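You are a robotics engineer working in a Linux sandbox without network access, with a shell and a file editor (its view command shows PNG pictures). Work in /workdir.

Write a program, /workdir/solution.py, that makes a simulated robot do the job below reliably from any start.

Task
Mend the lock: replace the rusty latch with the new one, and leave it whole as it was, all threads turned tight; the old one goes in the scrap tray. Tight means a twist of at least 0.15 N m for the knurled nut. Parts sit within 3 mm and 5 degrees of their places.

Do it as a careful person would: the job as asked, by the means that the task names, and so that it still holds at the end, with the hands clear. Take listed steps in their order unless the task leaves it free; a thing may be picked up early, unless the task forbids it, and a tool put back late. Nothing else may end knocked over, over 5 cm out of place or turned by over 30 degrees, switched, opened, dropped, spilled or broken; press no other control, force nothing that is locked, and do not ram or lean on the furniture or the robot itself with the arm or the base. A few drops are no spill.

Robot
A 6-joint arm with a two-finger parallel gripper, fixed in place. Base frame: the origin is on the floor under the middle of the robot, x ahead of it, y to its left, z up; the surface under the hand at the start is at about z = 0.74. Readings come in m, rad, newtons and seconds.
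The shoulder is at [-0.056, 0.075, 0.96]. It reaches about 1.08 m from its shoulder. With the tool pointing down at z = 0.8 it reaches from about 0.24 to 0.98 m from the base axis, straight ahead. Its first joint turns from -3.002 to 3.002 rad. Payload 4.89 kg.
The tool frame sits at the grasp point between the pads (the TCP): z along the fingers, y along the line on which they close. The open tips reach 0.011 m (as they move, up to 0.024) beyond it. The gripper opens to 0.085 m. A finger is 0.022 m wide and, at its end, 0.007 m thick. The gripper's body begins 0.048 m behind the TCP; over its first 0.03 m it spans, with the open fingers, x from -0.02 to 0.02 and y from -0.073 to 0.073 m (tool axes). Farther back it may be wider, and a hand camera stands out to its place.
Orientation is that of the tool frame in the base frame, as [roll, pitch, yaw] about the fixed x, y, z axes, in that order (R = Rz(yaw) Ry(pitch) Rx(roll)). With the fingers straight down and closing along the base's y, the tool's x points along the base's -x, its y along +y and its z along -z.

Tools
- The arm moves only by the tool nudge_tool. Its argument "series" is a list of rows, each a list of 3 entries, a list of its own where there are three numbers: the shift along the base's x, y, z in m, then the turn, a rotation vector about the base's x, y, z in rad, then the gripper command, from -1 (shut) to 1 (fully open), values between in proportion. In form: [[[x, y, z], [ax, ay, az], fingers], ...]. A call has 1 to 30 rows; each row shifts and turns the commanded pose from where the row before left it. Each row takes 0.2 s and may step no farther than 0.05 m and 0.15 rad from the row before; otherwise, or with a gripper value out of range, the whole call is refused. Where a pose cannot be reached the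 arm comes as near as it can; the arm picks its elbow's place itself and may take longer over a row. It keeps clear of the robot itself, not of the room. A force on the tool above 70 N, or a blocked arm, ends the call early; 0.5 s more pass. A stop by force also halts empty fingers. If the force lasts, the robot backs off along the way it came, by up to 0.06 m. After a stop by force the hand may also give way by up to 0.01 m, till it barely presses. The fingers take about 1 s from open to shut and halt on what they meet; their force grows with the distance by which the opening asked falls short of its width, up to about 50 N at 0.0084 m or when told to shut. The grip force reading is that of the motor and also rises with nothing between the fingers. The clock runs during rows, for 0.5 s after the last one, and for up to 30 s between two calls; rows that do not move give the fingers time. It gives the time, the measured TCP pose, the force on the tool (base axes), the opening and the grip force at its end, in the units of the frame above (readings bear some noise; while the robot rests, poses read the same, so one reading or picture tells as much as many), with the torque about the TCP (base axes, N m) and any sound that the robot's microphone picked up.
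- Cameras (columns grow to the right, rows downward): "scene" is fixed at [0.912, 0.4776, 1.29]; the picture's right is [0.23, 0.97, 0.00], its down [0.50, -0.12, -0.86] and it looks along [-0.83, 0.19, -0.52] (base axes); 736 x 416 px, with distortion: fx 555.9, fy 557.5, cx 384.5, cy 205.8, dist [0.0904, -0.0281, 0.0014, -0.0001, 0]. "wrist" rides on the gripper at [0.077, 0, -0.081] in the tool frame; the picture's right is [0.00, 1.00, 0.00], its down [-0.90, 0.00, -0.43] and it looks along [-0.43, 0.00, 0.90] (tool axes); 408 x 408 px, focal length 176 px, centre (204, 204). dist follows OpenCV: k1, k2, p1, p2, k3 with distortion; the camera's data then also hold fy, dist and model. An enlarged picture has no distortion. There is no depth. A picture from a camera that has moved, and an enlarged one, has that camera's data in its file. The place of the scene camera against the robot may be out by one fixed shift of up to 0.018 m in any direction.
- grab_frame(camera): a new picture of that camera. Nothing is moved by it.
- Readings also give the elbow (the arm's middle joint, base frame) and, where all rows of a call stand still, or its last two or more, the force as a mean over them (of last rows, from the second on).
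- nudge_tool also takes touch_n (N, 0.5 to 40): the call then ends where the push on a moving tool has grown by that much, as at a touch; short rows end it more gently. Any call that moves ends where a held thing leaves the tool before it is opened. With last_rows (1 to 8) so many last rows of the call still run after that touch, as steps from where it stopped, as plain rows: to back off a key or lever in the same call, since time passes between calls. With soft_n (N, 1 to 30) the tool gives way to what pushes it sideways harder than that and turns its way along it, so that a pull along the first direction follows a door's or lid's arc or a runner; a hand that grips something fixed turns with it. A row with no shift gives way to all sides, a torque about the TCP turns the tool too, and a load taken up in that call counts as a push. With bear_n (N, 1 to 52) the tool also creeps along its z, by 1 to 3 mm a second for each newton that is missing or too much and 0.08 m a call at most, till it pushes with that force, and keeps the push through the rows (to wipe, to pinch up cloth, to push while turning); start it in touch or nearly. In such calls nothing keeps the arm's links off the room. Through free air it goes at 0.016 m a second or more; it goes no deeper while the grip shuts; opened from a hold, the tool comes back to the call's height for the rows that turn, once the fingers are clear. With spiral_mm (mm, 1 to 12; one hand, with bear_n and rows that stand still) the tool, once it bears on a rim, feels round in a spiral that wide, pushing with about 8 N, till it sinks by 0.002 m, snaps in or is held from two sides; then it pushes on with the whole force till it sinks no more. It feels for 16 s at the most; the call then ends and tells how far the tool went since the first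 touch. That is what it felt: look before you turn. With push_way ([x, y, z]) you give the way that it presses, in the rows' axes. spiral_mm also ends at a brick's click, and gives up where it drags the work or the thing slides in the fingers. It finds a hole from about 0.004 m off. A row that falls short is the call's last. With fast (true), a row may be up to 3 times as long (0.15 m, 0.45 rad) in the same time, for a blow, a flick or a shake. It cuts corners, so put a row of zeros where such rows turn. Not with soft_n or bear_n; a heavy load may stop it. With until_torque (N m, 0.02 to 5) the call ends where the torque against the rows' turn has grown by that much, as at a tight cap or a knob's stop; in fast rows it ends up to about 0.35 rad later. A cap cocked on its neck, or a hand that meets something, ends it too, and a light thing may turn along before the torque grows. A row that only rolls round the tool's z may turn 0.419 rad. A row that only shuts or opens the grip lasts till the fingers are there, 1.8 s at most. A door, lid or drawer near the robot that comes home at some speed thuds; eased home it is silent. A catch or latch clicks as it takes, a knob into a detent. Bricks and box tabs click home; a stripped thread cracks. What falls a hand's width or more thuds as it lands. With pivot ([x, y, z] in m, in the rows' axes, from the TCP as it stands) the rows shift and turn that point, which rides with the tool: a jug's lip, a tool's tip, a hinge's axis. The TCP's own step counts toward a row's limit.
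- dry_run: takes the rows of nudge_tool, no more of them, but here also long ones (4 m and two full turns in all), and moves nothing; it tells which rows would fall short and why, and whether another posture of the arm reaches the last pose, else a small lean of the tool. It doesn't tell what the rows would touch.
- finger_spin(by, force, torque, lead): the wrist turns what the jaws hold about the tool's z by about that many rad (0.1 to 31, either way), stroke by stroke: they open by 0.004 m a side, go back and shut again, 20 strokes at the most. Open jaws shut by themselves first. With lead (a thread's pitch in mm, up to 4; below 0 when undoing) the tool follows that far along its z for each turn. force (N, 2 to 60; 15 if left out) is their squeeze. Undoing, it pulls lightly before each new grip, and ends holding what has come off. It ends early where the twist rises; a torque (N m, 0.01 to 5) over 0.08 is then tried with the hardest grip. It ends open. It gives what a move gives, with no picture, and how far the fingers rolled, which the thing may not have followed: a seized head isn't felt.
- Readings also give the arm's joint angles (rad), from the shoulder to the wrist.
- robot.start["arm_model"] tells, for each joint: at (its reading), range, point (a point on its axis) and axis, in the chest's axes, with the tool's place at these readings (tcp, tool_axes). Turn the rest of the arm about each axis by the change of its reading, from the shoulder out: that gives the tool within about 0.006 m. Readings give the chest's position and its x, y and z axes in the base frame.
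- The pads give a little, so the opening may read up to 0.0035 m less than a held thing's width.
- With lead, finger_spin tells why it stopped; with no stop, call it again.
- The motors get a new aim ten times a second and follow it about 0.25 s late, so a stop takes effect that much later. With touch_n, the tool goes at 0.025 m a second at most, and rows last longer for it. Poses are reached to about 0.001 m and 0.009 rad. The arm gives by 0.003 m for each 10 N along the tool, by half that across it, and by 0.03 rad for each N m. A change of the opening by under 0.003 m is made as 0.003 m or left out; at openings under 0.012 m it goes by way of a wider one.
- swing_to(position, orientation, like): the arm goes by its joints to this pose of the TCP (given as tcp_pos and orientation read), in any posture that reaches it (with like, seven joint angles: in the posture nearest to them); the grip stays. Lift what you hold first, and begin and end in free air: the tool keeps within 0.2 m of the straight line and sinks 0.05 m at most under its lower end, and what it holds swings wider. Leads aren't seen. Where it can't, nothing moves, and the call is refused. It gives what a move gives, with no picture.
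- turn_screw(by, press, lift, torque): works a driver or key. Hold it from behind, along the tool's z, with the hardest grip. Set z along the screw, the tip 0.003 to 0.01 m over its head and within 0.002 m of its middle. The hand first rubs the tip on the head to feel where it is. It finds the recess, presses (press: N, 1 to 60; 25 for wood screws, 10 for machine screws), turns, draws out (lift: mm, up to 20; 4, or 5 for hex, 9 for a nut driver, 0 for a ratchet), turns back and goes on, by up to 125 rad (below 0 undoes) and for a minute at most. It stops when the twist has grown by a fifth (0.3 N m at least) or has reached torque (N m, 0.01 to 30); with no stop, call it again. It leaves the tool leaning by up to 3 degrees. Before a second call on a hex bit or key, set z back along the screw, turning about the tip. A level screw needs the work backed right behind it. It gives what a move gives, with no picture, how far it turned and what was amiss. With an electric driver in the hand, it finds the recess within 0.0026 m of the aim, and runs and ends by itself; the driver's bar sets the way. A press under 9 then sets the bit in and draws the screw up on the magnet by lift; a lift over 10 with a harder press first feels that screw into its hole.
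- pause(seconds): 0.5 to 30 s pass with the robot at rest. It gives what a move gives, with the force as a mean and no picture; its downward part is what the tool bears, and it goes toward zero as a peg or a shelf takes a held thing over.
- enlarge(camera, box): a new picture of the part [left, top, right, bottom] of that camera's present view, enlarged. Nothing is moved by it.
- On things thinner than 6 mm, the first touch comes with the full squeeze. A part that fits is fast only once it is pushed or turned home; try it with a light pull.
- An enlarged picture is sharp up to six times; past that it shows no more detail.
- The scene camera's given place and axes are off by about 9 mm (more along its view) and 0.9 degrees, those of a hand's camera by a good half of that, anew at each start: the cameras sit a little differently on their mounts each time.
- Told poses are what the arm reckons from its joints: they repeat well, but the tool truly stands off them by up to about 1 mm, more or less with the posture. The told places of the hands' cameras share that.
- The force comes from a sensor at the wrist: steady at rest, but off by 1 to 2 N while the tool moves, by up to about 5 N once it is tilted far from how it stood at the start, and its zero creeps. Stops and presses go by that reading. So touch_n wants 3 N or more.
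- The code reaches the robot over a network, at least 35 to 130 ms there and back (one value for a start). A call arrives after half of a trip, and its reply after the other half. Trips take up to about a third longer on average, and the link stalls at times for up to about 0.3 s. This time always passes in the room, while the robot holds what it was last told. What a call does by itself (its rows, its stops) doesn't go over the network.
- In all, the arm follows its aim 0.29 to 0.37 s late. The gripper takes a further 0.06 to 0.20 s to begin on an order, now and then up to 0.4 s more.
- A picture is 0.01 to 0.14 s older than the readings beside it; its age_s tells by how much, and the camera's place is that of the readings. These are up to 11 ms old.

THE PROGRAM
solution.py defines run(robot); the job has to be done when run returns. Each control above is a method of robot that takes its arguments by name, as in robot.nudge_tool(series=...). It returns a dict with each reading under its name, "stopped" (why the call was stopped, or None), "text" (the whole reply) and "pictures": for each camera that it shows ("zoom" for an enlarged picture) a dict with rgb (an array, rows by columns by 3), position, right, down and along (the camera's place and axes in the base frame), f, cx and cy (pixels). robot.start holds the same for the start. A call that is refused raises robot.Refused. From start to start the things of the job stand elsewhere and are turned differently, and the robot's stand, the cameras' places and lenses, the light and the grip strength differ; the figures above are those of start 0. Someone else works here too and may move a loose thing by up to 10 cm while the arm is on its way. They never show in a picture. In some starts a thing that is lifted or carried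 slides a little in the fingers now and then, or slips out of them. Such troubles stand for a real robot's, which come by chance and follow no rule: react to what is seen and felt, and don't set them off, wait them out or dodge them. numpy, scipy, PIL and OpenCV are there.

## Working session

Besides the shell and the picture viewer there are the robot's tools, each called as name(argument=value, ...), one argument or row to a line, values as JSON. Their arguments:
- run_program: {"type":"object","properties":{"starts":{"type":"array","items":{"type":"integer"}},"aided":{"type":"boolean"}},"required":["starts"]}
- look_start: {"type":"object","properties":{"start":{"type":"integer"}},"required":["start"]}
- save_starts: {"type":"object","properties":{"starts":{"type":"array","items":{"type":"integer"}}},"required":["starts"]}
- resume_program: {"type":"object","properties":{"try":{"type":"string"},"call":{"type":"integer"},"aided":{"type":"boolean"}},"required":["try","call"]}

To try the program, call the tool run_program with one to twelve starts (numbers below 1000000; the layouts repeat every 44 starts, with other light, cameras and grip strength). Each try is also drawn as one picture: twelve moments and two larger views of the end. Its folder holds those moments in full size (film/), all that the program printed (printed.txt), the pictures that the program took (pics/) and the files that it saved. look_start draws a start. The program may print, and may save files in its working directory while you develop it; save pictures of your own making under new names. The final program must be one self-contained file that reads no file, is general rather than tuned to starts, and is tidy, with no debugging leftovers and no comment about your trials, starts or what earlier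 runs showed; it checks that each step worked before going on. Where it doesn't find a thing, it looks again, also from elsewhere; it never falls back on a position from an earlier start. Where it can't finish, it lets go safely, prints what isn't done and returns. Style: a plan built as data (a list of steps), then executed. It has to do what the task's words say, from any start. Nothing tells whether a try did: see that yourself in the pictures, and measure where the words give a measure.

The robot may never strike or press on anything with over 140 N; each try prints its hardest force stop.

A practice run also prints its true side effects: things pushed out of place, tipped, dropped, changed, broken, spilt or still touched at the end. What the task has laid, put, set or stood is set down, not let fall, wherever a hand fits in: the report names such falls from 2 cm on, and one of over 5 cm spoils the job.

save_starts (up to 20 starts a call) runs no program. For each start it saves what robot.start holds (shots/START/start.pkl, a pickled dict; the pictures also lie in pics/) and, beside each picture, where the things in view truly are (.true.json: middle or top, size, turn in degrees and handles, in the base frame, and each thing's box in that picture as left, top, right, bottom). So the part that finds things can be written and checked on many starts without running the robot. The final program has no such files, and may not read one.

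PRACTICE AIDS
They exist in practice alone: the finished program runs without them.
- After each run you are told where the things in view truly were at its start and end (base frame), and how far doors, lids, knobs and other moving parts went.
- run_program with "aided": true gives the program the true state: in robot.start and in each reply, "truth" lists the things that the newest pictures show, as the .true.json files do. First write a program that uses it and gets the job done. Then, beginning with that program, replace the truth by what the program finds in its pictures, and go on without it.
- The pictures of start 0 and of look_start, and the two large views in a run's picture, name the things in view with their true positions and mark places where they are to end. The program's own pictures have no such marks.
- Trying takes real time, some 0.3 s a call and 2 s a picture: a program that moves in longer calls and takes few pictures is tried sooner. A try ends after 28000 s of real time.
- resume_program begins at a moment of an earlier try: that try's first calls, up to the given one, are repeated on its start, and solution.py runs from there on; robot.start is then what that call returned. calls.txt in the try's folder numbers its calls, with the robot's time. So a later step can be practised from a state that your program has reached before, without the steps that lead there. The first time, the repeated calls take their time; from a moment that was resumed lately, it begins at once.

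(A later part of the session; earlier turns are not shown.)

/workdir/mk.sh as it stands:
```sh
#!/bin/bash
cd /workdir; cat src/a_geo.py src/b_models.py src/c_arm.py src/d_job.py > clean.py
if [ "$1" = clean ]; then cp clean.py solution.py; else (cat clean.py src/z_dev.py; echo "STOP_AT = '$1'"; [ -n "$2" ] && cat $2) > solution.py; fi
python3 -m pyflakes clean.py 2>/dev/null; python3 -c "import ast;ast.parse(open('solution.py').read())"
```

```bash
cd /workdir; cat -n src/d_job.py | sed -n 1,290p
```

```text
     1	
     2	
     3	# ---------------------------------------------------------------- the parts
     4	
     5	BENCH = 0.74
     6	PITCH = 0.8             # mm, of the studs' thread
     7	BORNE_OUT = 0.6         # share of a model's edges that a picture has to show
     8	
     9	LOOSE = [0.01, 0.01, 0.01, 0.06, 0.06, 0.1]                 # spreads: shifts, then turns
    10	HELD_ROUND = [0.005, 0.001, 0.004, 0.005, 0.05, 0.03]
    11	HELD_FLAT = [0.005, 0.0002, 0.004, 0.005, 0.05, 0.0015]
    12	UNCALIBRATED = [0.02, 0.02, 0.0005, 0.002, 0.002, 0.1] + [0.006] * 3 + [0.01] * 3
    13	
    14	
    15	@dataclass(eq=False)
    16	class Part:
    17	    name: str
    18	    shape: list
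    19	    period: float               # the turn after which it looks the same (0: it is round)
    20	    ways: tuple = ((0, 0),)     # roll and yaw, in degrees, of the ways in which it can lie
    21	    grip: tuple = (0, 0, 0)     # mm: the middle of what the fingers close on
    22	    round_grip: bool = False
    23	    width: float = 0.0          # the opening that holds it
    24	    depth: float = 0.0          # how far the fingertips go past the grip's middle
    25	    room: float = 0.12          # radius of free bench that it and the fingers need
    26	    entry: float = 0.0          # its height over its seat where it meets its guides
    27	    proof: float = BORNE_OUT    # share of its edges that tells it from other things
    28	    place: np.ndarray = None    # where it was last seen
    29	    seat: np.ndarray = None     # where it belongs in the lock
    30	    misses: int = 0             # grips that failed
    31	    blocks: int = 0             # times that it did not go into its seat
    32	
    33	    def middle(self, place=None):
    34	        return moved(self.place if place is None else place, np.array(self.grip) * MM)
    35	
    36	    def lowest(self, place):
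    37	        return corners_of(self.shape, place)[:, 2].min()
    38	
    39	    def laid(self, attitude, point):
    40	        """The pose with an attitude that rests on the level of a point, centred over it."""
    41	        centre = corners_of(self.shape, attitude)
    42	        return pose(*(point[:2] - (centre.min(0) + centre.max(0))[:2] / 2), point[2] - self.lowest(attitude)) @ attitude
    43	
    44	    def best_fit(self, views, guess, reach):
    45	        """Fits the part to views, from a guess and from each way in which it could lie there."""
    46	        corners = corners_of(self.shape, guess)
    47	        point = np.r_[(corners.min(0) + corners.max(0))[:2] / 2, corners[:, 2].min()]
    48	        starts = [guess] + [self.laid(pose(yaw=yaw_of(guess) + yaw) @ turned(x=roll), point)
    49	                            for roll, yaw in np.radians(self.ways)]
    50	        return max((fit(views, self.shape, start, LOOSE, reach) for start in starts), key=lambda each: each.evidence)
    51	
    52	    def gripped(self, place):
    53	        """What becomes of a pose in the hand once the pads have centred and squared the part."""
    54	        middle, across = self.middle(place), place[1, :3]
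    55	        face = across * ([1, 1, 0] if self.round_grip else np.abs(across) == np.abs(across).max())
    56	        square = turned(*turn_between(place[:3, :3] @ unit(face), np.array([0, 1, 0])))
    57	        return pose(middle[0], 0, middle[2]) @ square @ pose(*-middle) @ place
    58	
    59	    def fit_held(self, view, in_hand):
    60	        """Fits the part to a view of it in the fingers, where the pads leave it little play."""
    61	        guess = self.gripped(in_hand)
    62	        return fit([view], self.shape, view.hand @ guess, HELD_ROUND if self.round_grip else HELD_FLAT,
    63	                   pivot=view.hand @ pose(*self.middle(guess)))
    64	
    65	    def is_at(self, seat, slack=2.5 * MM):
    66	        offset = np.linalg.inv(seat) @ self.place
    67	        askew = max(abs(yaw_of(offset)), tilt_of(offset)) if self.period else tilt_of(offset) / 2
    68	        return np.linalg.norm(offset[:2, 3]) < slack and abs(offset[2, 3]) < slack + MM / 2 and askew < 0.06
    69	
    70	
    71	def nut_part():
    72	    ways = [(0, 0), (180, 0)] + [(90, yaw) for yaw in range(0, 360, 30)]
    73	    return Part('nut', nut_shape(), 0, ways, (0, 0, 8), round_grip=True,
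    74	                width=0.021, depth=0.0058, room=0.055, entry=0.006, proof=0.72)
    75	
    76	
    77	def cover_part():
    78	    return Part('cover', cover_shape(), 2 * np.pi, [(0, 0), (0, 180)], (*KNOB, 13), round_grip=True,
    79	                width=0.026, depth=0.0075, room=0.1, entry=0.008)
    80	
    81	
    82	def latch_part(name, tint):
    83	    ways = [(roll, yaw) for roll in (0, 90, 180, 270) for yaw in (0, 180)]
    84	    return Part(name, latch_shape(tint), 2 * np.pi, ways, (5.5, 0, 6.4),
    85	                width=0.01, depth=0.0037, room=0.08, entry=0.021)
    86	
    87	
    88	# ---------------------------------------------------------------- the job
    89	
    90	HIGH = 1.05             # the hand is over everything on the bench
    91	LOOK = BENCH + 0.11     # height of the TCP for a close look
    92	CLEAR = BENCH + 0.071   # a part is carried with its underside this high, just over the lock
    93	CASE_OPENING = 0.015    # there is no more room for the fingers beside the latch
    94	ASKEW = 0.15            # a part that tilts more in the fingers is set down and taken anew
    95	LEANS = np.array([[-0.72, -0.52, 0], [0.72, 0.87, 0]])      # how far the hand can lean, close to the bench
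    96	ASIDES = [(0, 0), (0, -0.6), (0, 0.6), (0.8, 0), (-0.8, 0), (0, 0), (0.8, -0.8), (0.8, 0.8), (-0.8, 0.8), (-0.8, -0.8)]
    97	SNUG, AIMED_AT, TIGHT = 0.25, 0.29, 0.19                    # N m: spun on, tightened, the least that will do
    98	
    99	
   100	class Job:
   101	    """What is known of the scene, and the steps that the plan is made of."""
   102	
   103	    def __init__(self, robot):
   104	        self.robot, self.arm = robot, Arm(robot)
   105	        self.lock = Part('lock', lock_shape(), 2 * np.pi, [(0, 180)])
   106	        self.tray = Part('scrap tray', tray_shape(), np.pi)
   107	        self.cover, self.nuts = cover_part(), [nut_part() for _ in STUDS]
   108	        self.rusty, self.new = latch_part('rusty latch', 'rust'), latch_part('new latch', 'brass')
   109	        self.spots = self.free = None       # points of the bench and the free radius round each
   110	        self.held = self.in_hand = None     # the part in the fingers and its pose in the hand
   111	
   112	    # ---- finding things
   113	
   114	    def look(self, part=None, place=None):
   115	        """A view, enlarged round a part if one is given; anything else that is held is left out."""
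   116	        view = self.arm.look(part.shape, place) if part else self.arm.look()
   117	        if self.held and self.held is not part:
   118	            view.blot(self.held.shape, view.hand @ self.in_hand)
   119	        return view
   120	
   121	    def overlook(self, point, z=HIGH):
   122	        """Puts the camera over a point, as far as the arm reaches."""
   123	        target = np.clip(np.hypot(*point[:2]) + 0.03, 0.35, 0.85) * heading(bearing(point))
   124	        self.arm.travel(target + z * UP, bearing(point))
   125	
   126	    def lookouts(self):
   127	        """Points round the lock from over which the bench can be seen."""
   128	        middle = self.lock.place[:3, 3]
   129	        out, left = heading(bearing(middle)), heading(bearing(middle) + np.pi / 2)
   130	        return [middle - near * out + side * left for near, side in
   131	                ((0.18, 0.2), (0.18, -0.15), (0, 0), (0.35, 0), (0, 0.35), (0, -0.35), (0.35, 0.4), (0.35, -0.4))]
   132	
   133	    def spot(self, part, middle, radius, levels):
   134	        """Looks for a part round a point, from where the hand is; tells whether it is there."""
   135	        view = self.look()
   136	        for other in self.nuts:
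   137	            if part in self.nuts and other is not part:
   138	                view.blot(other.shape, other.place)
   139	        cell = max(2 * MM, radius / 130)
   140	        hits = [hit for z in levels for hit in search(view, part.shape, middle, radius, z, part.period, cell)]
   141	        for score, guess in sorted(hits, key=lambda hit: -hit[0])[:6]:
   142	            if score < 0.25:
   143	                break
   144	            close = self.look(part, guess)
   145	            found = part.best_fit([close], guess, 8)
   146	            if found.share > part.proof and self.confirm(part, found.place, close):
   147	                return True
   148	        return False
   149	
   150	    def confirm(self, part, place, view):
   151	        """Takes a second view from nearer the robot, which tells a part from a picture of one."""
   152	        here = self.arm.hand
   153	        self.arm.move(pose(*-0.04 * heading(bearing(here[:3, 3]))) @ here)
   154	        found = part.best_fit([view, self.look(part, place)], place, 8)
   155	        if found.share < part.proof or not -0.02 < part.lowest(found.place) - BENCH < 0.06:
   156	            self.arm.move(here)
   157	            return False
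   158	        part.place = found.place
   159	        return True
   160	
   161	    def seek(self, part):
   162	        """Looks for a part near its last place, then from higher up, then all over the bench."""
   163	        views = [(point, HIGH, 0.35, [BENCH]) for point in self.lookouts()]
   164	        if part.place is not None:
   165	            levels = BENCH + np.array([0, 0.021, 0.045])        # bench, lock case, cover
   166	            views[:0] = [(part.place[:3, 3], BENCH + z, z, levels) for z in (0.15, 0.24)]
   167	        if not self.held:
   168	            self.arm.set_opening(0.085)
   169	        for point, z, radius, levels in views:
   170	            self.overlook(point, z)
   171	            if self.spot(part, point, radius, levels):
   172	                return
   173	        raise Trouble(f'the {part.name} is nowhere to be seen')
   174	
   175	    def locate(self, part):
   176	        """Measures where and how a part lies from two close views, or else as a search finds it."""
   177	        arm = self.arm
   178	        for _ in range(3):
   179	            point, yaw, views = part.middle(), self.hand_yaw(part), []
   180	            point[2] = max(LOOK, point[2] + 0.05, self.carrying_height() if self.held else 0)
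   181	            if not self.held and arm.opening < 0.05:
   182	                arm.rise(point[2])
   183	                arm.set_opening(0.06)
   184	            aside = point + 0.045 * heading(yaw)
   185	            for stand in (aside if arm.reaches(aside) else point - 0.045 * heading(bearing(point)), point):
   186	                arm.travel(stand, yaw)
   187	                views.append(self.look(part, part.place))
   188	            found = part.best_fit(views, part.place, 5)
   189	            if found.share > part.proof:
   190	                part.place = found.place
   191	                return
   192	            self.seek(part)
   193	
   194	    def on_stud(self, part):
   195	        return part in self.nuts and any(part.is_at(nut.seat @ pose(z=3 * MM), 4 * MM) for nut in self.nuts)
   196	
   197	    def in_tray(self, part):
   198	        ends = moved(np.linalg.inv(self.tray.place) @ part.place, [[-0.05, 0, 0.007], [0.05, 0, 0.007]])
   199	        return np.all(np.abs(ends) < [0.074, 0.044, 0.02])
   200	
   201	    def free_spot(self, part, room):
   202	        """A point of bare bench near the lock, on the robot's side."""
   203	        middle, free = self.lock.place[:3, 3], self.free
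   204	        for other in (self.tray, self.cover, self.rusty, self.new, *self.nuts):
   205	            if other is not part:
   206	                free = np.minimum(free, np.linalg.norm(self.spots - other.place[:2, 3], axis=1) - other.room + 0.025)
   207	        cost = np.linalg.norm(self.spots - (middle - 0.1 * heading(bearing(middle)))[:2], axis=1)
   208	        if part in self.nuts:       # not where bigger parts will be carried over them
   209	            for end in (self.tray.place[:3, 3], self.new.place[:3, 3], self.free_spot(self.cover, self.cover.room)):
   210	                way = np.linspace(middle[:2], end[:2], 12)
   211	                cost += 2 * np.maximum(0.11 - np.linalg.norm(self.spots[:, None] - way, axis=2).min(1), 0)
   212	        return np.r_[self.spots[np.argmin(cost + 20 * np.maximum(room - free, 0))], BENCH]
   213	
   214	    # ---- taking parts
   215	
   216	    def hand_yaw(self, part):
   217	        """The hand's yaw for a part: camera towards the robot, and able to reach the seat too."""
   218	        if part.round_grip and ASKEW < tilt_of(part.place) < np.pi - ASKEW:
   219	            return bearing(-part.place[:3, 2])
   220	        if not part.period:
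   221	            return bearing(part.place[:3, 3]) + (0, np.pi / 3, -np.pi / 3, np.pi / 2)[part.misses % 4]
   222	
   223	        def cost(flip):
   224	            twists = [abs(nearest_angle(yaw_of(place) + flip - bearing(place[:3, 3]), 0))
   225	                      for place in (part.place, part.seat) if place is not None]
   226	            return twists[0] + 10 * max(0, max(twists) - 2.6)
   227	        return yaw_of(part.place) + min((0, np.pi), key=cost)
   228	
   229	    def grasp(self, part, lean):
   230	        """The pose of the hand that takes a part as it lies. A leaning hand leans across the arm."""
   231	        middle = part.middle()
   232	        yaw = bearing(middle) + np.pi / 2 if lean else self.hand_yaw(part)
   233	        depth = min(part.depth, middle[2] - part.lowest(part.place) - 1.5 * MM - 7 * MM * abs(lean))
   234	        return pose(*middle, yaw) @ turned(y=lean) @ pose(-8 * MM * lean, 0, -FINGERTIPS[2] - depth)
   235	
   236	    def carrying_height(self):
   237	        return CLEAR - min(self.held.lowest(self.in_hand), FINGERTIPS[2])
   238	
   239	    def pick(self, part, lean=0.0):
   240	        """Takes a part as it lies, unscrewing it if need be, and lifts it."""
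   241	        if self.held is part:
   242	            return
   243	        arm = self.arm
   244	        self.locate(part)
   245	        goal = self.grasp(part, lean)
   246	        in_case = not part.round_grip and part.is_at(part.seat, 6 * MM)
   247	        if in_case:
   248	            goal[:3, 3] -= 0.7 * MM * self.lock.place[:3, 1]
   249	        arm.set_opening(CASE_OPENING if in_case else part.width + (0.015, 0.007)[part.misses % 2])
   250	        arm.hover(goal)
   251	        if arm.lower(goal[2, 3] + 0.026) < 4 * MM:
   252	            arm.align(goal, 0.45 * MM if in_case else 0.7 * MM)
   253	            arm.lower(goal[2, 3])
   254	        if arm.height > goal[2, 3] + 4 * MM + 0.01 * np.sin(tilt_of(part.place)) * (part is self.cover):
   255	            part.misses += 1
   256	            raise Trouble(f'something is in the way of the fingers at the {part.name}')
   257	        if self.on_stud(part):
   258	            self.unscrew()
   259	            part.place = arm.hand @ np.linalg.inv(goal) @ part.place
   260	        arm.set_opening(0)
   261	        if abs(arm.opening - part.width) > 4 * MM:
   262	            raise Trouble(f'the fingers did not close on the {part.name}')
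   263	        self.held, self.in_hand = part, part.gripped(np.linalg.inv(arm.hand) @ part.place)
   264	        if not arm.draw_out(part.entry + 4 * MM):
   265	            self.release(part)
   266	            raise Trouble(f'the {part.name} is stuck')
   267	        arm.rise(self.carrying_height() + 0.03 * abs(lean))
   268	
   269	    def unscrew(self):
   270	        """Spins the nut between the fingers till it comes off its stud."""
   271	        for _ in range(12):
   272	            stopped = self.arm.call(self.robot.finger_spin, by=-31, force=15, torque=1.0, lead=-PITCH)
   273	            if 'come off' in stopped:
   274	                return
   275	            if self.arm.opening < 0.015:
   276	                break
   277	        raise Trouble('the nut does not come off')
   278	
   279	    def take(self, part):
   280	        """Takes a part upright. One that has tipped over is righted on the bench, a quarter turn at a time."""
   281	        lean = 0.0
   282	        for _ in range(6):
   283	            self.pick(part, lean)
   284	            if tilt_of(self.in_hand) < ASKEW:
   285	                return
   286	            self.park(part)
   287	            lean = LEANS[0, 1] if part.round_grip and tilt_of(part.place) > 2.5 else 0.0
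   288	        raise Trouble(f'the {part.name} cannot be set upright')
   289	
   290	    def inspect(self, part):
```

```bash
cd /workdir; cat -n src/d_job.py | sed -n 290,520p
```

```text
   290	    def inspect(self, part):
   291	        """Measures how the held part sits in the fingers; tells whether it is clearly seen there."""
   292	        if abs(self.arm.opening - part.width) > 6 * MM:
   293	            raise Dropped('it is no longer in the fingers')
   294	        view = self.look(part, self.arm.hand @ self.in_hand)
   295	        found = part.fit_held(view, self.in_hand)
   296	        if found.share > BORNE_OUT:
   297	            self.in_hand = np.linalg.inv(view.hand) @ found.place
   298	        return found.share > BORNE_OUT
   299	
   300	    # ---- putting parts
   301	
   302	    def release(self, part, opening=None):
   303	        """Opens the fingers round the held part and draws them back."""
   304	        arm = self.arm
   305	        part.place, self.held = arm.hand @ self.in_hand, None
   306	        arm.set_opening(opening or part.width + 0.012)
   307	        arm.follow([(0.004 * arm.hand[:3, 2], STILL[1])] * 6)
   308	        arm.rise(LOOK)
   309	
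   310	    def righting(self, leans):
   311	        """The lean of the hand, within limits, that best rights the held part; none if it is no use."""
   312	        wanted = turn_between(self.in_hand[:3, 2], UP)
   313	        lean = np.clip(wanted, *leans)
   314	        return lean * (np.linalg.norm(wanted - lean) < 1.95)
   315	
   316	    def put_down(self, part, point, yaw, leans=LEANS):
   317	        """Sets the held part down on a surface, by feel; tells whether that was where it should be."""
   318	        def goal():
   319	            attitude = pose(yaw=yaw) @ turned(*self.righting(leans))
   320	            return part.laid(attitude @ self.in_hand, point) @ np.linalg.inv(self.in_hand)
   321	
   322	        self.arm.travel(np.r_[goal()[:2, 3], self.carrying_height()], yaw)
   323	        self.inspect(part)
   324	        self.arm.hover(goal())
   325	        if not -6.5 * MM < self.arm.lower(goal()[2, 3], beyond=8 * MM) < 8 * MM:
   326	            self.arm.rise(self.carrying_height())
   327	            return False
   328	        self.release(part)
   329	        return True
   330	
   331	    def park(self, part):
   332	        """Sets the held part down on a free spot of the bench, and sees how it lies there."""
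   333	        tipped = tilt_of(self.in_hand) > ASKEW
   334	        for _ in range(4):
   335	            spot, yaw = self.free_spot(part, 0.11 if tipped else part.room), yaw_of(self.arm.hand)
   336	            if tipped:      # the hand is to lean across the arm
   337	                roll, pitch, _ = np.abs(self.righting(LEANS))
   338	                yaw = nearest_angle(bearing(spot) + np.pi / 2 * (pitch >= roll), yaw, np.pi)
   339	            if self.put_down(part, spot, yaw):
   340	                return self.locate(part)
   341	            self.free = np.minimum(self.free, np.linalg.norm(self.spots - spot[:2], axis=1))
   342	        raise Trouble(f'no place for the {part.name} was found on the bench')
   343	
   344	    def offer(self, part, target, entry):
   345	        """Lowers the held part onto a pose in the lock, trying beside it where it is blocked."""
   346	        def goal(x, y):
   347	            if part.period:
   348	                return target @ pose(x * MM, y * MM) @ np.linalg.inv(self.in_hand)
   349	            return pose(*moved(target, [x * MM, y * MM, 0]), bearing(target[:3, 3])) @ pose(*-self.in_hand[:3, 3])
   350	
   351	        arm = self.arm
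   352	        for _ in ASIDES:
   353	            aside = ASIDES[part.blocks % len(ASIDES)]
   354	            arm.travel(np.r_[goal(*aside)[:2, 3], self.carrying_height()], yaw_of(goal(*aside)))
   355	            if not self.inspect(part) or tilt_of(self.in_hand) > (ASKEW if part.period else ASKEW / 2):
   356	                self.park(part)
   357	                raise Trouble(f'the {part.name} sat askew in the fingers')
   358	            seated = goal(*aside)
   359	            arm.hover(seated)
   360	            if arm.lower(seated[2, 3] + entry + 3 * MM) < 2 * MM:
   361	                arm.align(seated, 0.35 * MM if part.period else 0.55 * MM)
   362	                if arm.lower(seated[2, 3], beyond=4 * MM) < 4 * MM:
   363	                    return
   364	            part.blocks += 1
   365	        self.park(part)
   366	        raise Trouble(f'the {part.name} does not go into its place')
   367	
   368	    def recover(self, trouble):
   369	        """Gets the hand clear after a trouble, and notes where a dropped part left it."""
   370	        arm = self.arm
   371	        if isinstance(trouble, Dropped) and self.held:
   372	            part, self.held = self.held, None
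   373	            part.place = pose(*arm.hand[:2, 3], BENCH, yaw_of(arm.hand @ self.in_hand))
   374	            arm.call(self.robot.pause, seconds=2)
   375	        if not self.held:
   376	            arm.set_opening(arm.opening + 0.005)
   377	        arm.rise(self.carrying_height() if self.held else LOOK)
   378	
   379	    # ---- the steps
   380	
   381	    def find_lock(self):
   382	        level = BENCH + CASE_HEIGHT * MM
   383	        picture = self.robot.grab_frame(camera='scene')['pictures']['scene']
   384	        scene = View(picture, colour_cast(picture['rgb']))
   385	        hints = [place[:3, 3] for _, place in search(scene, self.lock.shape, (0.2, 0), 1.0, level, 2 * np.pi, 4 * MM)]
   386	        for hint in hints + [0.65 * heading(angle) for angle in (0.7, 1.4, 0, -0.7, -1.4)]:
   387	            self.overlook(hint)
   388	            if self.spot(self.lock, hint, 0.35, [level]):
   389	                return
   390	        raise Trouble('the lock is nowhere to be seen')
   391	
   392	    def calibrate(self):
   393	        """Views the lock with the hand turned several ways, to learn its pose and the camera's."""
   394	        arm, lock, views = self.arm, self.lock, []
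   395	        level = pose(*lock.place[:2, 3], BENCH + CASE_HEIGHT * MM, yaw_of(lock.place))
   396	        for degrees, z, ahead in ((0, 0.2, -0.02), (-45, 0.17, 0.02), (-90, 0.12, 0.035),
   397	                                  (0, 0.12, 0.045), (45, 0.17, 0), (90, 0.12, 0.025)):
   398	            yaw = bearing(level[:3, 3]) + np.radians(degrees)
   399	            arm.travel(np.r_[level[:2, 3], BENCH + z] + ahead * heading(yaw), yaw)
   400	            views.append(self.look(lock, lock.place))
   401	            found = fit(views, lock.shape, level, UNCALIBRATED, 12, mount=arm.mount)
   402	            lock.place, arm.mount = found.place, found.mount
   403	            level = pose(*lock.place[:2, 3], level[2, 3], yaw_of(lock.place))
   404	        if found.share < BORNE_OUT:
   405	            arm.mount = np.zeros(6)
   406	            self.find_lock()
   407	            raise Trouble('the views of the lock do not agree')
   408	        lock.place = self.cover.seat = self.cover.place = level
   409	        self.rusty.seat = self.new.seat = self.rusty.place = level @ pose(*np.array(LATCH_SEAT) * MM)
   410	        for nut, (x, y) in zip(self.nuts, STUDS):
   411	            nut.seat = nut.place = level @ pose(x * MM, y * MM, PLATE * MM)
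   412	
   413	    def survey(self):
   414	        """Maps the bare bench, and finds the new latch and the tray."""
   415	        cell = 4 * MM
   416	        xs, ys = (centre + np.arange(-0.5, 0.5, cell) for centre in self.lock.place[:2, 3])
   417	        bare = []
   418	        for point in self.lookouts()[1::-1]:
   419	            self.overlook(point)
   420	            bare.append(self.look().from_above('bench', xs, ys, BENCH))
   421	        free = cv2.distanceTransform((np.max(bare, 0) > 0.2).astype(np.uint8), cv2.DIST_L2, 5) * cell
   422	        spots = np.stack(np.meshgrid(xs, ys, indexing='ij'), -1)
   423	        handy = np.abs(np.linalg.norm(spots, axis=-1) - 0.62) < 0.27
   424	        self.spots, self.free = spots[handy], free[handy]
   425	        for part in (self.new, self.tray):
   426	            self.seek(part)
   427	
   428	    def lay_aside(self, part):
   429	        self.pick(part)
   430	        self.park(part)
   431	
   432	    def scrap(self, part):
   433	        if self.held is not part:
   434	            self.locate(part)
   435	            if self.in_tray(part):
   436	                return
   437	        self.pick(part)
   438	        self.locate(self.tray)
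   439	        yaw = nearest_angle(yaw_of(self.tray.place), yaw_of(self.arm.hand), np.pi)
   440	        if not self.put_down(part, np.r_[self.tray.place[:2, 3], BENCH + 4 * MM], yaw, np.outer([-1, 1], [0, 0.5, 0])):
   441	            raise Trouble("the tray's floor was not felt")
   442	        self.locate(self.tray)
   443	        self.locate(part)
   444	        if not self.in_tray(part):
   445	            raise Trouble(f'the {part.name} does not lie in the tray')
   446	
   447	    def seat(self, part):
   448	        self.take(part)
   449	        self.offer(part, part.seat, part.entry)
   450	        self.release(part, CASE_OPENING if part is self.new else None)
   451	        self.locate(part)
   452	        if not part.is_at(part.seat):
   453	            raise Trouble(f'the {part.name} is not in its seat')
   454	
   455	    def screw_on(self, nut):
   456	        self.take(nut)
   457	        self.offer(nut, nut.seat @ pose(z=nut.entry), 0)
   458	        for _ in range(4):
   459	            if self.arm.call(self.robot.finger_spin, by=31, force=15, torque=SNUG, lead=PITCH):
   460	                break
   461	        torque = self.arm.tighten(AIMED_AT)
   462	        self.release(nut)
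   463	        self.locate(nut)
   464	        if torque < TIGHT or not nut.is_at(nut.seat):
   465	            raise Trouble('the nut is not down and tight')
   466	
   467	    def withdraw(self):
   468	        """Sets down anything still held and takes the hand away from the work."""
   469	        if self.held:
   470	            self.park(self.held)
   471	        self.arm.rise(HIGH)
   472	
   473	
   474	def plan(job):
   475	    """The steps in their order: what each does, its routine and the parts that it works on."""
   476	    first, second = job.nuts
   477	    return [
   478	        ('find the lock', job.find_lock),
   479	        ('calibrate the wrist camera', job.calibrate),
   480	        ('find the new latch and the scrap tray', job.survey),
   481	        ('unscrew the first nut and lay it aside', job.lay_aside, first),
   482	        ('unscrew the second nut and lay it aside', job.lay_aside, second),
   483	        ('lift the cover off', job.lay_aside, job.cover),
   484	        ('put the rusty latch in the scrap tray', job.scrap, job.rusty),
   485	        ('fit the new latch', job.seat, job.new),
   486	        ('put the cover back', job.seat, job.cover),
   487	        ('screw the first nut tight', job.screw_on, first),
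   488	        ('screw the second nut tight', job.screw_on, second),
   489	    ]
   490	
   491	
   492	def attempt(job, what, routine, *parts):
   493	    """Runs a step, again after each trouble; tells whether it worked in the end."""
   494	    trouble = None
   495	    for _ in range(8):
   496	        try:
   497	            if trouble:
   498	                job.recover(trouble)
   499	            routine(*parts)
   500	            return True
   501	        except (Trouble, job.robot.Refused) as error:
   502	            trouble = error
   503	            print(f'Trouble while trying to {what}: {error}')
   504	    return False
   505	
   506	
   507	def run(robot):
   508	    job = Job(robot)
   509	    steps = plan(job)
   510	    while steps and attempt(job, *steps[0]):
   511	        steps.pop(0)
   512	    attempt(job, 'get the hand clear', job.withdraw)
   513	    if steps:
   514	        print('Not done: ' + '; '.join(step[0] for step in steps) + '.')
   515	    else:
   516	        print('The lock is mended and the rusty latch is in the scrap tray.')
```

```bash
cd /workdir; cat lg.sh; ls runs | tail -5; grep -n "DROP\|truth\|search\|fit#\|TROUBLE\|STEP" runs/030_start57/log.txt | sed -n 1,130p | cut -c1-190
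```

```text
#!/bin/bash
# lg.sh run start from_t to_t
sed 's/nudge_tool //; s/ F \[[^]]*\]//; s/stopped in row \([0-9]*\): the force on the tool changed.*/TOUCH\1/; s/stopped in row \([0-9]*\): the held thing left.*/LEFT\1/' /workdir/runs/$(printf %03d $1)_start$2/log.txt | awk -v a=${3:-0} -v b=${4:-99999} '$1>=a && $1<=b' | sed 's/^ *//; s/  */ /g' | cut -c1-${W:-160}
029_start64
029_start66
029_start67
029_start73
030_start57
1:   0.0 STEP drill: take cover call 0 cpu 1
2: 525.4   fit#0 locate cover [0, 1] 0.95 (455.7 699.7 781.7 | 0.3 0.1 0.2)  T[0.455, 0.7, 0.794] 0.0 0
7: 541.6 DROP cover [-33. -94.]
8: 541.6 TROUBLE drill
10: 546.7   truth [('lock cover', [0.423, 0.598, 0.763], 2.0, 15)]
11: 546.7 STEP lay aside call 18 cpu 1
12: 551.0   fit#1 locate cover [4, 5] 0.57 (422.8 602.5 748.1 | 6.6 -1.1 1.9)  T[0.423, 0.598, 0.763] 2.0 15
13: 558.2   search 6 0.48@0.505,0.690 0.46@0.455,0.690 0.41@0.287,0.614
14: 558.2   search 6 0.52@0.501,0.664 0.45@0.283,0.612 0.38@0.451,0.678
15: 558.2   search 6 0.51@0.477,0.650 0.43@0.301,0.608 0.36@0.435,0.654
16: 558.2   fit#2 spot cover [7] 0.27 (498.9 657.6 766.8 | 4.9 -3.4 -95.0)  T[0.423, 0.598, 0.763] 2.0 15
17: 558.2   fit#3 spot cover [8] 0.35 (470.9 642.6 794.7 | -2.5 -1.0 -178.0)  T[0.423, 0.598, 0.763] 2.0 15
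18: 558.2   fit#4 spot cover [9] 0.24 (506.5 698.9 734.4 | 8.3 4.4 74.2)  T[0.423, 0.598, 0.763] 2.0 15
19: 558.2   fit#5 spot cover [10] 0.18 (457.2 690.3 740.2 | 2.3 -0.3 127.7)  T[0.423, 0.598, 0.763] 2.0 15
20: 558.2   fit#6 spot cover [11] 0.14 (277.7 617.5 765.1 | -2.1 -2.3 110.3)  T[0.423, 0.598, 0.763] 2.0 15
21: 558.2   fit#7 spot cover [12] 0.10 (301.5 611.9 783.3 | 1.8 0.9 59.9)  T[0.423, 0.598, 0.763] 2.0 15
22: 564.6   search 13 0.54@0.513,0.686 0.44@0.275,0.606 0.39@0.279,0.626
23: 564.6   search 13 0.57@0.499,0.682 0.45@0.287,0.618 0.35@0.281,0.596
24: 564.6   search 13 0.53@0.489,0.672 0.42@0.289,0.598 0.36@0.489,0.650
25: 564.6   fit#8 spot cover [14] 0.22 (501.7 688.0 755.9 | -0.9 -2.2 49.2)  T[0.423, 0.598, 0.763] 2.0 15
26: 564.6   fit#9 spot cover [15] 0.34 (520.1 691.1 730.3 | -2.9 -4.0 -5.2)  T[0.423, 0.598, 0.763] 2.0 15
27: 564.6   fit#10 spot cover [16] 0.21 (495.6 681.2 770.8 | 0.5 -2.4 53.2)  T[0.423, 0.598, 0.763] 2.0 15
28: 564.6   fit#11 spot cover [17] 0.13 (277.7 622.4 750.8 | -1.9 0.7 30.8)  T[0.423, 0.598, 0.763] 2.0 15
29: 564.6   fit#12 spot cover [18] 0.12 (268.3 607.9 733.7 | -0.1 -2.1 -143.0)  T[0.423, 0.598, 0.763] 2.0 15
30: 564.6   fit#13 spot cover [19] 0.10 (287.0 601.4 780.8 | 0.4 -0.7 -165.5)  T[0.423, 0.598, 0.763] 2.0 15
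31: 573.2   search 20 0.51@0.429,0.599 0.43@0.270,0.626 0.41@0.499,0.674
32: 573.2   fit#14 spot cover [21] 0.98 (425.4 601.7 750.8 | 15.1 -0.9 2.0)  T[0.423, 0.598, 0.763] 2.0 15
33: 575.4   fit#15 confirm cover [21, 22] 0.97 (424.6 601.8 752.1 | 15.4 -0.6 2.1)  T[0.423, 0.598, 0.763] 2.0 15
34: 582.9   fit#16 locate cover [23, 24] 0.97 (423.5 601.0 751.7 | 15.1 -0.7 1.9)  T[0.423, 0.598, 0.763] 2.0 15
39: 602.2   fit#17 inspect cover [26] 0.99 (437.8 464.9 822.1 | 15.2 -0.7 47.4) hand (9.6 -5.4 -28.1 | 15.0 -0.5 -88.1) T[0.44, 0.463, 0.834] 47.0 15
41: 624.7   fit#18 locate cover [27, 28] 0.99 (444.9 460.1 740.0 | 0.0 0.1 48.1)  T[0.444, 0.46, 0.752] 48.0 0
42: 624.7 STEP drill: take cover call 73 cpu 7
43: 627.9   fit#19 locate cover [29, 30] 0.99 (444.6 460.2 739.9 | 0.1 0.1 48.1)  T[0.444, 0.46, 0.752] 48.0 0
48: 651.4 DROP cover [ -8. -12.]
49: 651.4 TROUBLE drill
51: 656.5   truth [('lock cover', [0.449, 0.68, 0.802], 47.0, 14)]
52: 656.5 STEP lay aside call 93 cpu 7
53: 660.8   fit#20 locate cover [34, 35] 0.21 (450.8 674.9 745.8 | -4.4 2.7 -133.4)  T[0.449, 0.68, 0.802] 47.0 14
54: 666.2   search 36 0.37@0.448,0.681 0.33@0.468,0.683 0.31@0.516,0.685
55: 666.2   search 36 0.42@0.460,0.685 0.30@0.500,0.683 0.25@0.476,0.735
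56: 666.2   search 36 0.47@0.448,0.681 0.26@0.446,0.659 0.24@0.452,0.713
57: 666.2   fit#21 spot cover [37] 0.93 (448.2 682.9 790.6 | 12.0 -7.5 47.4)  T[0.449, 0.68, 0.802] 47.0 14
58: 668.5   fit#22 confirm cover [37, 38] 0.92 (448.1 683.0 790.7 | 12.0 -7.6 47.4)  T[0.449, 0.68, 0.802] 47.0 14
59: 674.9   fit#23 locate cover [39, 40] 0.92 (448.0 683.0 790.7 | 12.0 -7.6 47.4)  T[0.449, 0.68, 0.802] 47.0 14
64: 690.9   fit#24 inspect cover [42] 0.99 (438.2 464.6 827.6 | 12.2 -7.7 78.0) hand (11.4 -1.3 -28.3 | 12.1 -7.7 -57.9) T[0.44, 0.463, 0.84] 78.0 14
66: 712.0   fit#25 locate cover [43, 44] 0.98 (444.7 459.6 739.7 | 0.0 0.1 78.7)  T[0.444, 0.46, 0.752] 79.0 0
67: 712.0 STEP drill: take cover call 130 cpu 9
68: 715.2   fit#26 locate cover [45, 46] 0.98 (444.7 459.6 739.6 | -0.1 0.1 78.7)  T[0.444, 0.46, 0.752] 79.0 0
73: 736.8 DROP cover [-25. -55.]
74: 736.8 TROUBLE drill
76: 741.9   truth [('lock cover', [0.438, 0.621, 0.778], 92.0, 27)]
77: 741.9 STEP lay aside call 150 cpu 9
78: 746.2   fit#27 locate cover [50, 51] 0.11 (439.4 634.2 740.1 | 4.5 -4.6 78.8)  T[0.438, 0.621, 0.778] 92.0 27
79: 752.0   search 52 0.51@0.439,0.610 0.50@0.499,0.684 0.41@0.519,0.678
80: 752.0   search 52 0.52@0.493,0.668 0.51@0.449,0.620 0.44@0.293,0.606
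81: 752.0   search 52 0.50@0.481,0.656 0.48@0.435,0.604 0.45@0.309,0.602
82: 752.0   fit#28 spot cover [53] 0.44 (493.1 668.6 765.7 | 3.2 4.6 178.5)  T[0.438, 0.621, 0.778] 92.0 27
83: 752.0   fit#29 spot cover [54] 0.47 (454.2 617.7 757.1 | -1.8 -8.9 4.2)  T[0.438, 0.621, 0.778] 92.0 27
84: 752.0   fit#30 spot cover [55] 0.24 (441.4 609.9 742.6 | -0.7 0.5 160.3)  T[0.438, 0.621, 0.778] 92.0 27
85: 752.0   fit#31 spot cover [56] 0.17 (498.5 682.8 742.1 | -2.1 0.0 127.1)  T[0.438, 0.621, 0.778] 92.0 27
86: 752.0   fit#32 spot cover [57] 0.37 (487.6 662.4 777.2 | 0.1 5.3 -179.7)  T[0.438, 0.621, 0.778] 92.0 27
87: 752.0   fit#33 spot cover [58] 0.16 (438.6 606.2 776.0 | -0.7 5.5 -170.0)  T[0.438, 0.621, 0.778] 92.0 27
88: 758.3   search 59 0.53@0.451,0.620 0.52@0.499,0.674 0.44@0.283,0.622
89: 758.3   search 59 0.55@0.491,0.668 0.50@0.445,0.622 0.46@0.289,0.624
90: 758.3   search 59 0.55@0.485,0.662 0.47@0.437,0.606 0.46@0.303,0.618
91: 758.3   fit#34 spot cover [60] 0.31 (496.9 671.8 754.4 | -3.6 4.8 178.6)  T[0.438, 0.621, 0.778] 92.0 27
92: 758.3   fit#35 spot cover [61] 0.44 (489.4 662.1 784.7 | 4.8 5.8 178.2)  T[0.438, 0.621, 0.778] 92.0 27
93: 758.3   fit#36 spot cover [62] 0.27 (452.3 620.4 737.6 | 1.0 -0.8 16.8)  T[0.438, 0.621, 0.778] 92.0 27
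94: 758.3   fit#37 spot cover [63] 0.43 (508.6 675.2 749.6 | -2.4 -3.4 -0.9)  T[0.438, 0.621, 0.778] 92.0 27
95: 758.3   fit#38 spot cover [64] 0.18 (445.7 622.8 771.9 | -2.1 -1.5 28.2)  T[0.438, 0.621, 0.778] 92.0 27
96: 758.3   fit#39 spot cover [65] 0.15 (438.4 606.5 778.0 | -1.2 3.1 -169.7)  T[0.438, 0.621, 0.778] 92.0 27
97: 766.7   search 66 0.57@0.513,0.671 0.57@0.454,0.623 0.47@0.472,0.618
98: 766.7   fit#40 spot cover [67] 0.34 (516.8 674.8 742.0 | -1.7 2.4 -1.6)  T[0.438, 0.621, 0.778] 92.0 27
99: 766.7   fit#41 spot cover [68] 0.34 (448.5 625.4 754.7 | -0.5 -0.8 76.0)  T[0.438, 0.621, 0.778] 92.0 27
100: 766.7   fit#42 spot cover [69] 0.26 (478.8 619.0 730.4 | 0.0 0.7 -12.6)  T[0.438, 0.621, 0.778] 92.0 27
101: 772.1   search 70 0.55@0.437,0.629 0.51@0.497,0.680 0.40@0.278,0.618
102: 772.1   fit#43 spot cover [71] 0.48 (436.1 628.4 752.9 | 6.1 -2.1 95.3)  T[0.438, 0.621, 0.778] 92.0 27
103: 772.1   fit#44 spot cover [72] 0.20 (498.4 686.0 732.1 | 2.5 2.4 170.8)  T[0.438, 0.621, 0.778] 92.0 27
104: 772.1   fit#45 spot cover [73] 0.12 (271.3 623.8 734.6 | -1.8 1.1 29.8)  T[0.438, 0.621, 0.778] 92.0 27
105: 776.3   search 74 0.54@0.499,0.670 0.50@0.439,0.608 0.47@0.291,0.923
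106: 776.3   fit#46 spot cover [75] 0.20 (500.4 671.1 740.0 | -0.0 -0.9 -168.3)  T[0.438, 0.621, 0.778] 92.0 27
107: 776.3   fit#47 spot cover [76] 0.21 (439.0 611.8 733.6 | -1.7 -3.8 179.4)  T[0.438, 0.621, 0.778] 92.0 27
108: 776.3   fit#48 spot cover [77] 0.41 (293.4 925.3 739.7 | 1.3 1.9 85.5)  T[0.438, 0.621, 0.778] 92.0 27
109: 781.6   search 78 0.40@0.275,0.600 0.35@0.270,0.619 0.31@0.464,0.633
110: 781.6   fit#49 spot cover [79] 0.12 (275.7 609.4 735.9 | -0.4 -1.5 -81.7)  T[0.438, 0.621, 0.778] 92.0 27
111: 781.6   fit#50 spot cover [80] 0.13 (271.3 625.8 734.4 | -0.0 -0.3 32.0)  T[0.438, 0.621, 0.778] 92.0 27
112: 781.6   fit#51 spot cover [81] 0.31 (466.0 637.8 737.9 | 2.8 1.2 -6.2)  T[0.438, 0.621, 0.778] 92.0 27
113: 787.6   search 82 0.52@0.458,0.686 0.47@0.197,0.950 0.47@0.456,0.608
114: 787.6   fit#52 spot cover [83] 0.29 (456.9 685.6 742.3 | 2.1 0.5 119.0)  T[0.438, 0.621, 0.778] 92.0 27
115: 787.6   fit#53 spot cover [84] 0.28 (200.7 948.6 731.7 | -1.7 -3.8 -41.3)  T[0.438, 0.621, 0.778] 92.0 27
116: 787.6   fit#54 spot cover [85] 0.31 (457.1 609.6 744.8 | 0.1 3.9 -106.0)  T[0.438, 0.621, 0.778] 92.0 27
117: 795.6   search 86 0.43@0.488,0.678 0.42@0.434,0.627 0.32@0.439,0.606
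118: 795.6   fit#55 spot cover [87] 0.22 (489.5 679.7 744.7 | -0.6 -2.0 -1.6)  T[0.438, 0.621, 0.778] 92.0 27
119: 795.6   fit#56 spot cover [88] 0.30 (435.7 628.9 745.2 | -2.3 -0.3 91.6)  T[0.438, 0.621, 0.778] 92.0 27
120: 795.6   fit#57 spot cover [89] 0.13 (441.3 611.5 741.5 | 0.2 2.2 -144.1)  T[0.438, 0.621, 0.778] 92.0 27
121: 805.7   search 90 0.36@0.258,0.627 0.28@0.215,0.547 0.26@0.244,0.576
122: 805.7   fit#58 spot cover [91] 0.16 (254.4 630.9 742.6 | 1.9 1.3 76.8)  T[0.438, 0.621, 0.778] 92.0 27
123: 805.7   fit#59 spot cover [92] 0.09 (216.6 552.0 736.4 | 1.4 1.0 98.4)  T[0.438, 0.621, 0.778] 92.0 27
124: 805.7   fit#60 spot cover [93] 0.06 (248.6 576.6 744.2 | 1.4 -1.7 52.7)  T[0.438, 0.621, 0.778] 92.0 27
125: 815.8   search 94 0.17@0.918,0.239 0.16@0.384,0.118 0.15@0.401,0.097
126: 815.8 TROUBLE the cover is nowhere to be seen
127: 826.9   fit#61 locate cover [95, 96] 0.10 (438.8 634.5 739.7 | 5.0 -4.9 80.0)  T[0.438, 0.621, 0.778] 92.0 27
128: 832.2   search 97 0.50@0.439,0.610 0.49@0.513,0.676 0.38@0.287,0.622
129: 832.2   search 97 0.52@0.493,0.668 0.51@0.437,0.620 0.45@0.293,0.606
130: 832.2   search 97 0.50@0.481,0.656 0.47@0.431,0.610 0.45@0.305,0.604
131: 832.2   fit#62 spot cover [98] 0.43 (496.2 672.1 760.7 | 4.9 5.0 177.4)  T[0.438, 0.621, 0.778] 92.0 27
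132: 832.2   fit#63 spot cover [99] 0.33 (438.3 619.0 762.1 | -1.6 -1.1 94.4)  T[0.438, 0.621, 0.778] 92.0 27
133: 832.2   fit#64 spot cover [100] 0.39 (486.9 662.1 778.0 | -0.4 5.0 -179.5)  T[0.438, 0.621, 0.778] 92.0 27
134: 832.2   fit#65 spot cover [101] 0.24 (441.3 609.8 742.9 | -1.1 0.7 164.2)  T[0.438, 0.621, 0.778] 92.0 27
135: 832.2   fit#66 spot cover [102] 0.18 (521.0 678.6 727.6 | 1.5 -6.3 -86.3)  T[0.438, 0.621, 0.778] 92.0 27
136: 832.2   fit#67 spot cover [103] 0.18 (433.4 611.4 778.1 | -2.8 1.8 150.3)  T[0.438, 0.621, 0.778] 92.0 27
137: 838.6   search 104 0.54@0.499,0.676 0.45@0.275,0.626 0.44@0.449,0.608
138: 838.6   search 104 0.51@0.491,0.670 0.47@0.289,0.624 0.42@0.439,0.608
139: 838.6   search 104 0.47@0.485,0.662 0.45@0.303,0.618 0.45@0.319,0.874
140: 838.6   fit#68 spot cover [105] 0.41 (506.9 674.5 752.8 | -4.4 -2.2 -0.2)  T[0.438, 0.621, 0.778] 92.0 27
141: 838.6   fit#69 spot cover [106] 0.29 (500.5 674.9 751.1 | -3.8 -3.5 -0.9)  T[0.438, 0.621, 0.778] 92.0 27
142: 838.6   fit#70 spot cover [107] 0.43 (499.3 664.9 774.4 | -0.1 -1.2 0.2)  T[0.438, 0.621, 0.778] 92.0 27
143: 838.6   fit#71 spot cover [108] 0.11 (278.5 624.1 750.9 | -0.3 0.6 31.4)  T[0.438, 0.621, 0.778] 92.0 27
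144: 838.6   fit#72 spot cover [109] 0.11 (305.2 618.1 786.5 | -0.1 2.1 -1.0)  T[0.438, 0.621, 0.778] 92.0 27
145: 838.6   fit#73 spot cover [110] 0.20 (317.1 876.3 789.6 | -0.6 -3.8 105.1)  T[0.438, 0.621, 0.778] 92.0 27
146: 847.0   search 111 0.58@0.513,0.671 0.55@0.459,0.620 0.44@0.270,0.626
147: 847.0   fit#74 spot cover [112] 0.34 (514.6 673.7 744.2 | -2.3 2.8 -2.4)  T[0.438, 0.621, 0.778] 92.0 27
148: 847.0   fit#75 spot cover [113] 0.27 (465.9 614.7 729.0 | -3.8 0.4 -177.6)  T[0.438, 0.621, 0.778] 92.0 27
149: 847.0   fit#76 spot cover [114] 0.15 (271.6 625.8 737.0 | -0.4 -1.3 34.3)  T[0.438, 0.621, 0.778] 92.0 27
150: 852.4   search 115 0.51@0.437,0.629 0.50@0.497,0.682 0.40@0.276,0.599
151: 852.4   fit#77 spot cover [116] 0.51 (435.2 629.6 747.6 | 6.6 -1.6 95.3)  T[0.438, 0.621, 0.778] 92.0 27
152: 852.4   fit#78 spot cover [117] 0.29 (499.6 687.1 733.5 | -3.9 4.9 175.9)  T[0.438, 0.621, 0.778] 92.0 27
153: 852.4   fit#79 spot cover [118] 0.11 (267.1 606.7 732.0 | 1.1 -1.8 -146.9)  T[0.438, 0.621, 0.778] 92.0 27
154: 856.6   search 119 0.54@0.501,0.673 0.49@0.442,0.608 0.46@0.291,0.923
155: 856.6   fit#80 spot cover [120] 0.23 (501.8 672.3 740.4 | -2.5 1.1 -162.9)  T[0.438, 0.621, 0.778] 92.0 27
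```

```bash
cd /workdir; ./mk.sh; python3 rp.py 30_57:52,52.dark,52.brass,f29,f43,6
```

```text
(no output)
```

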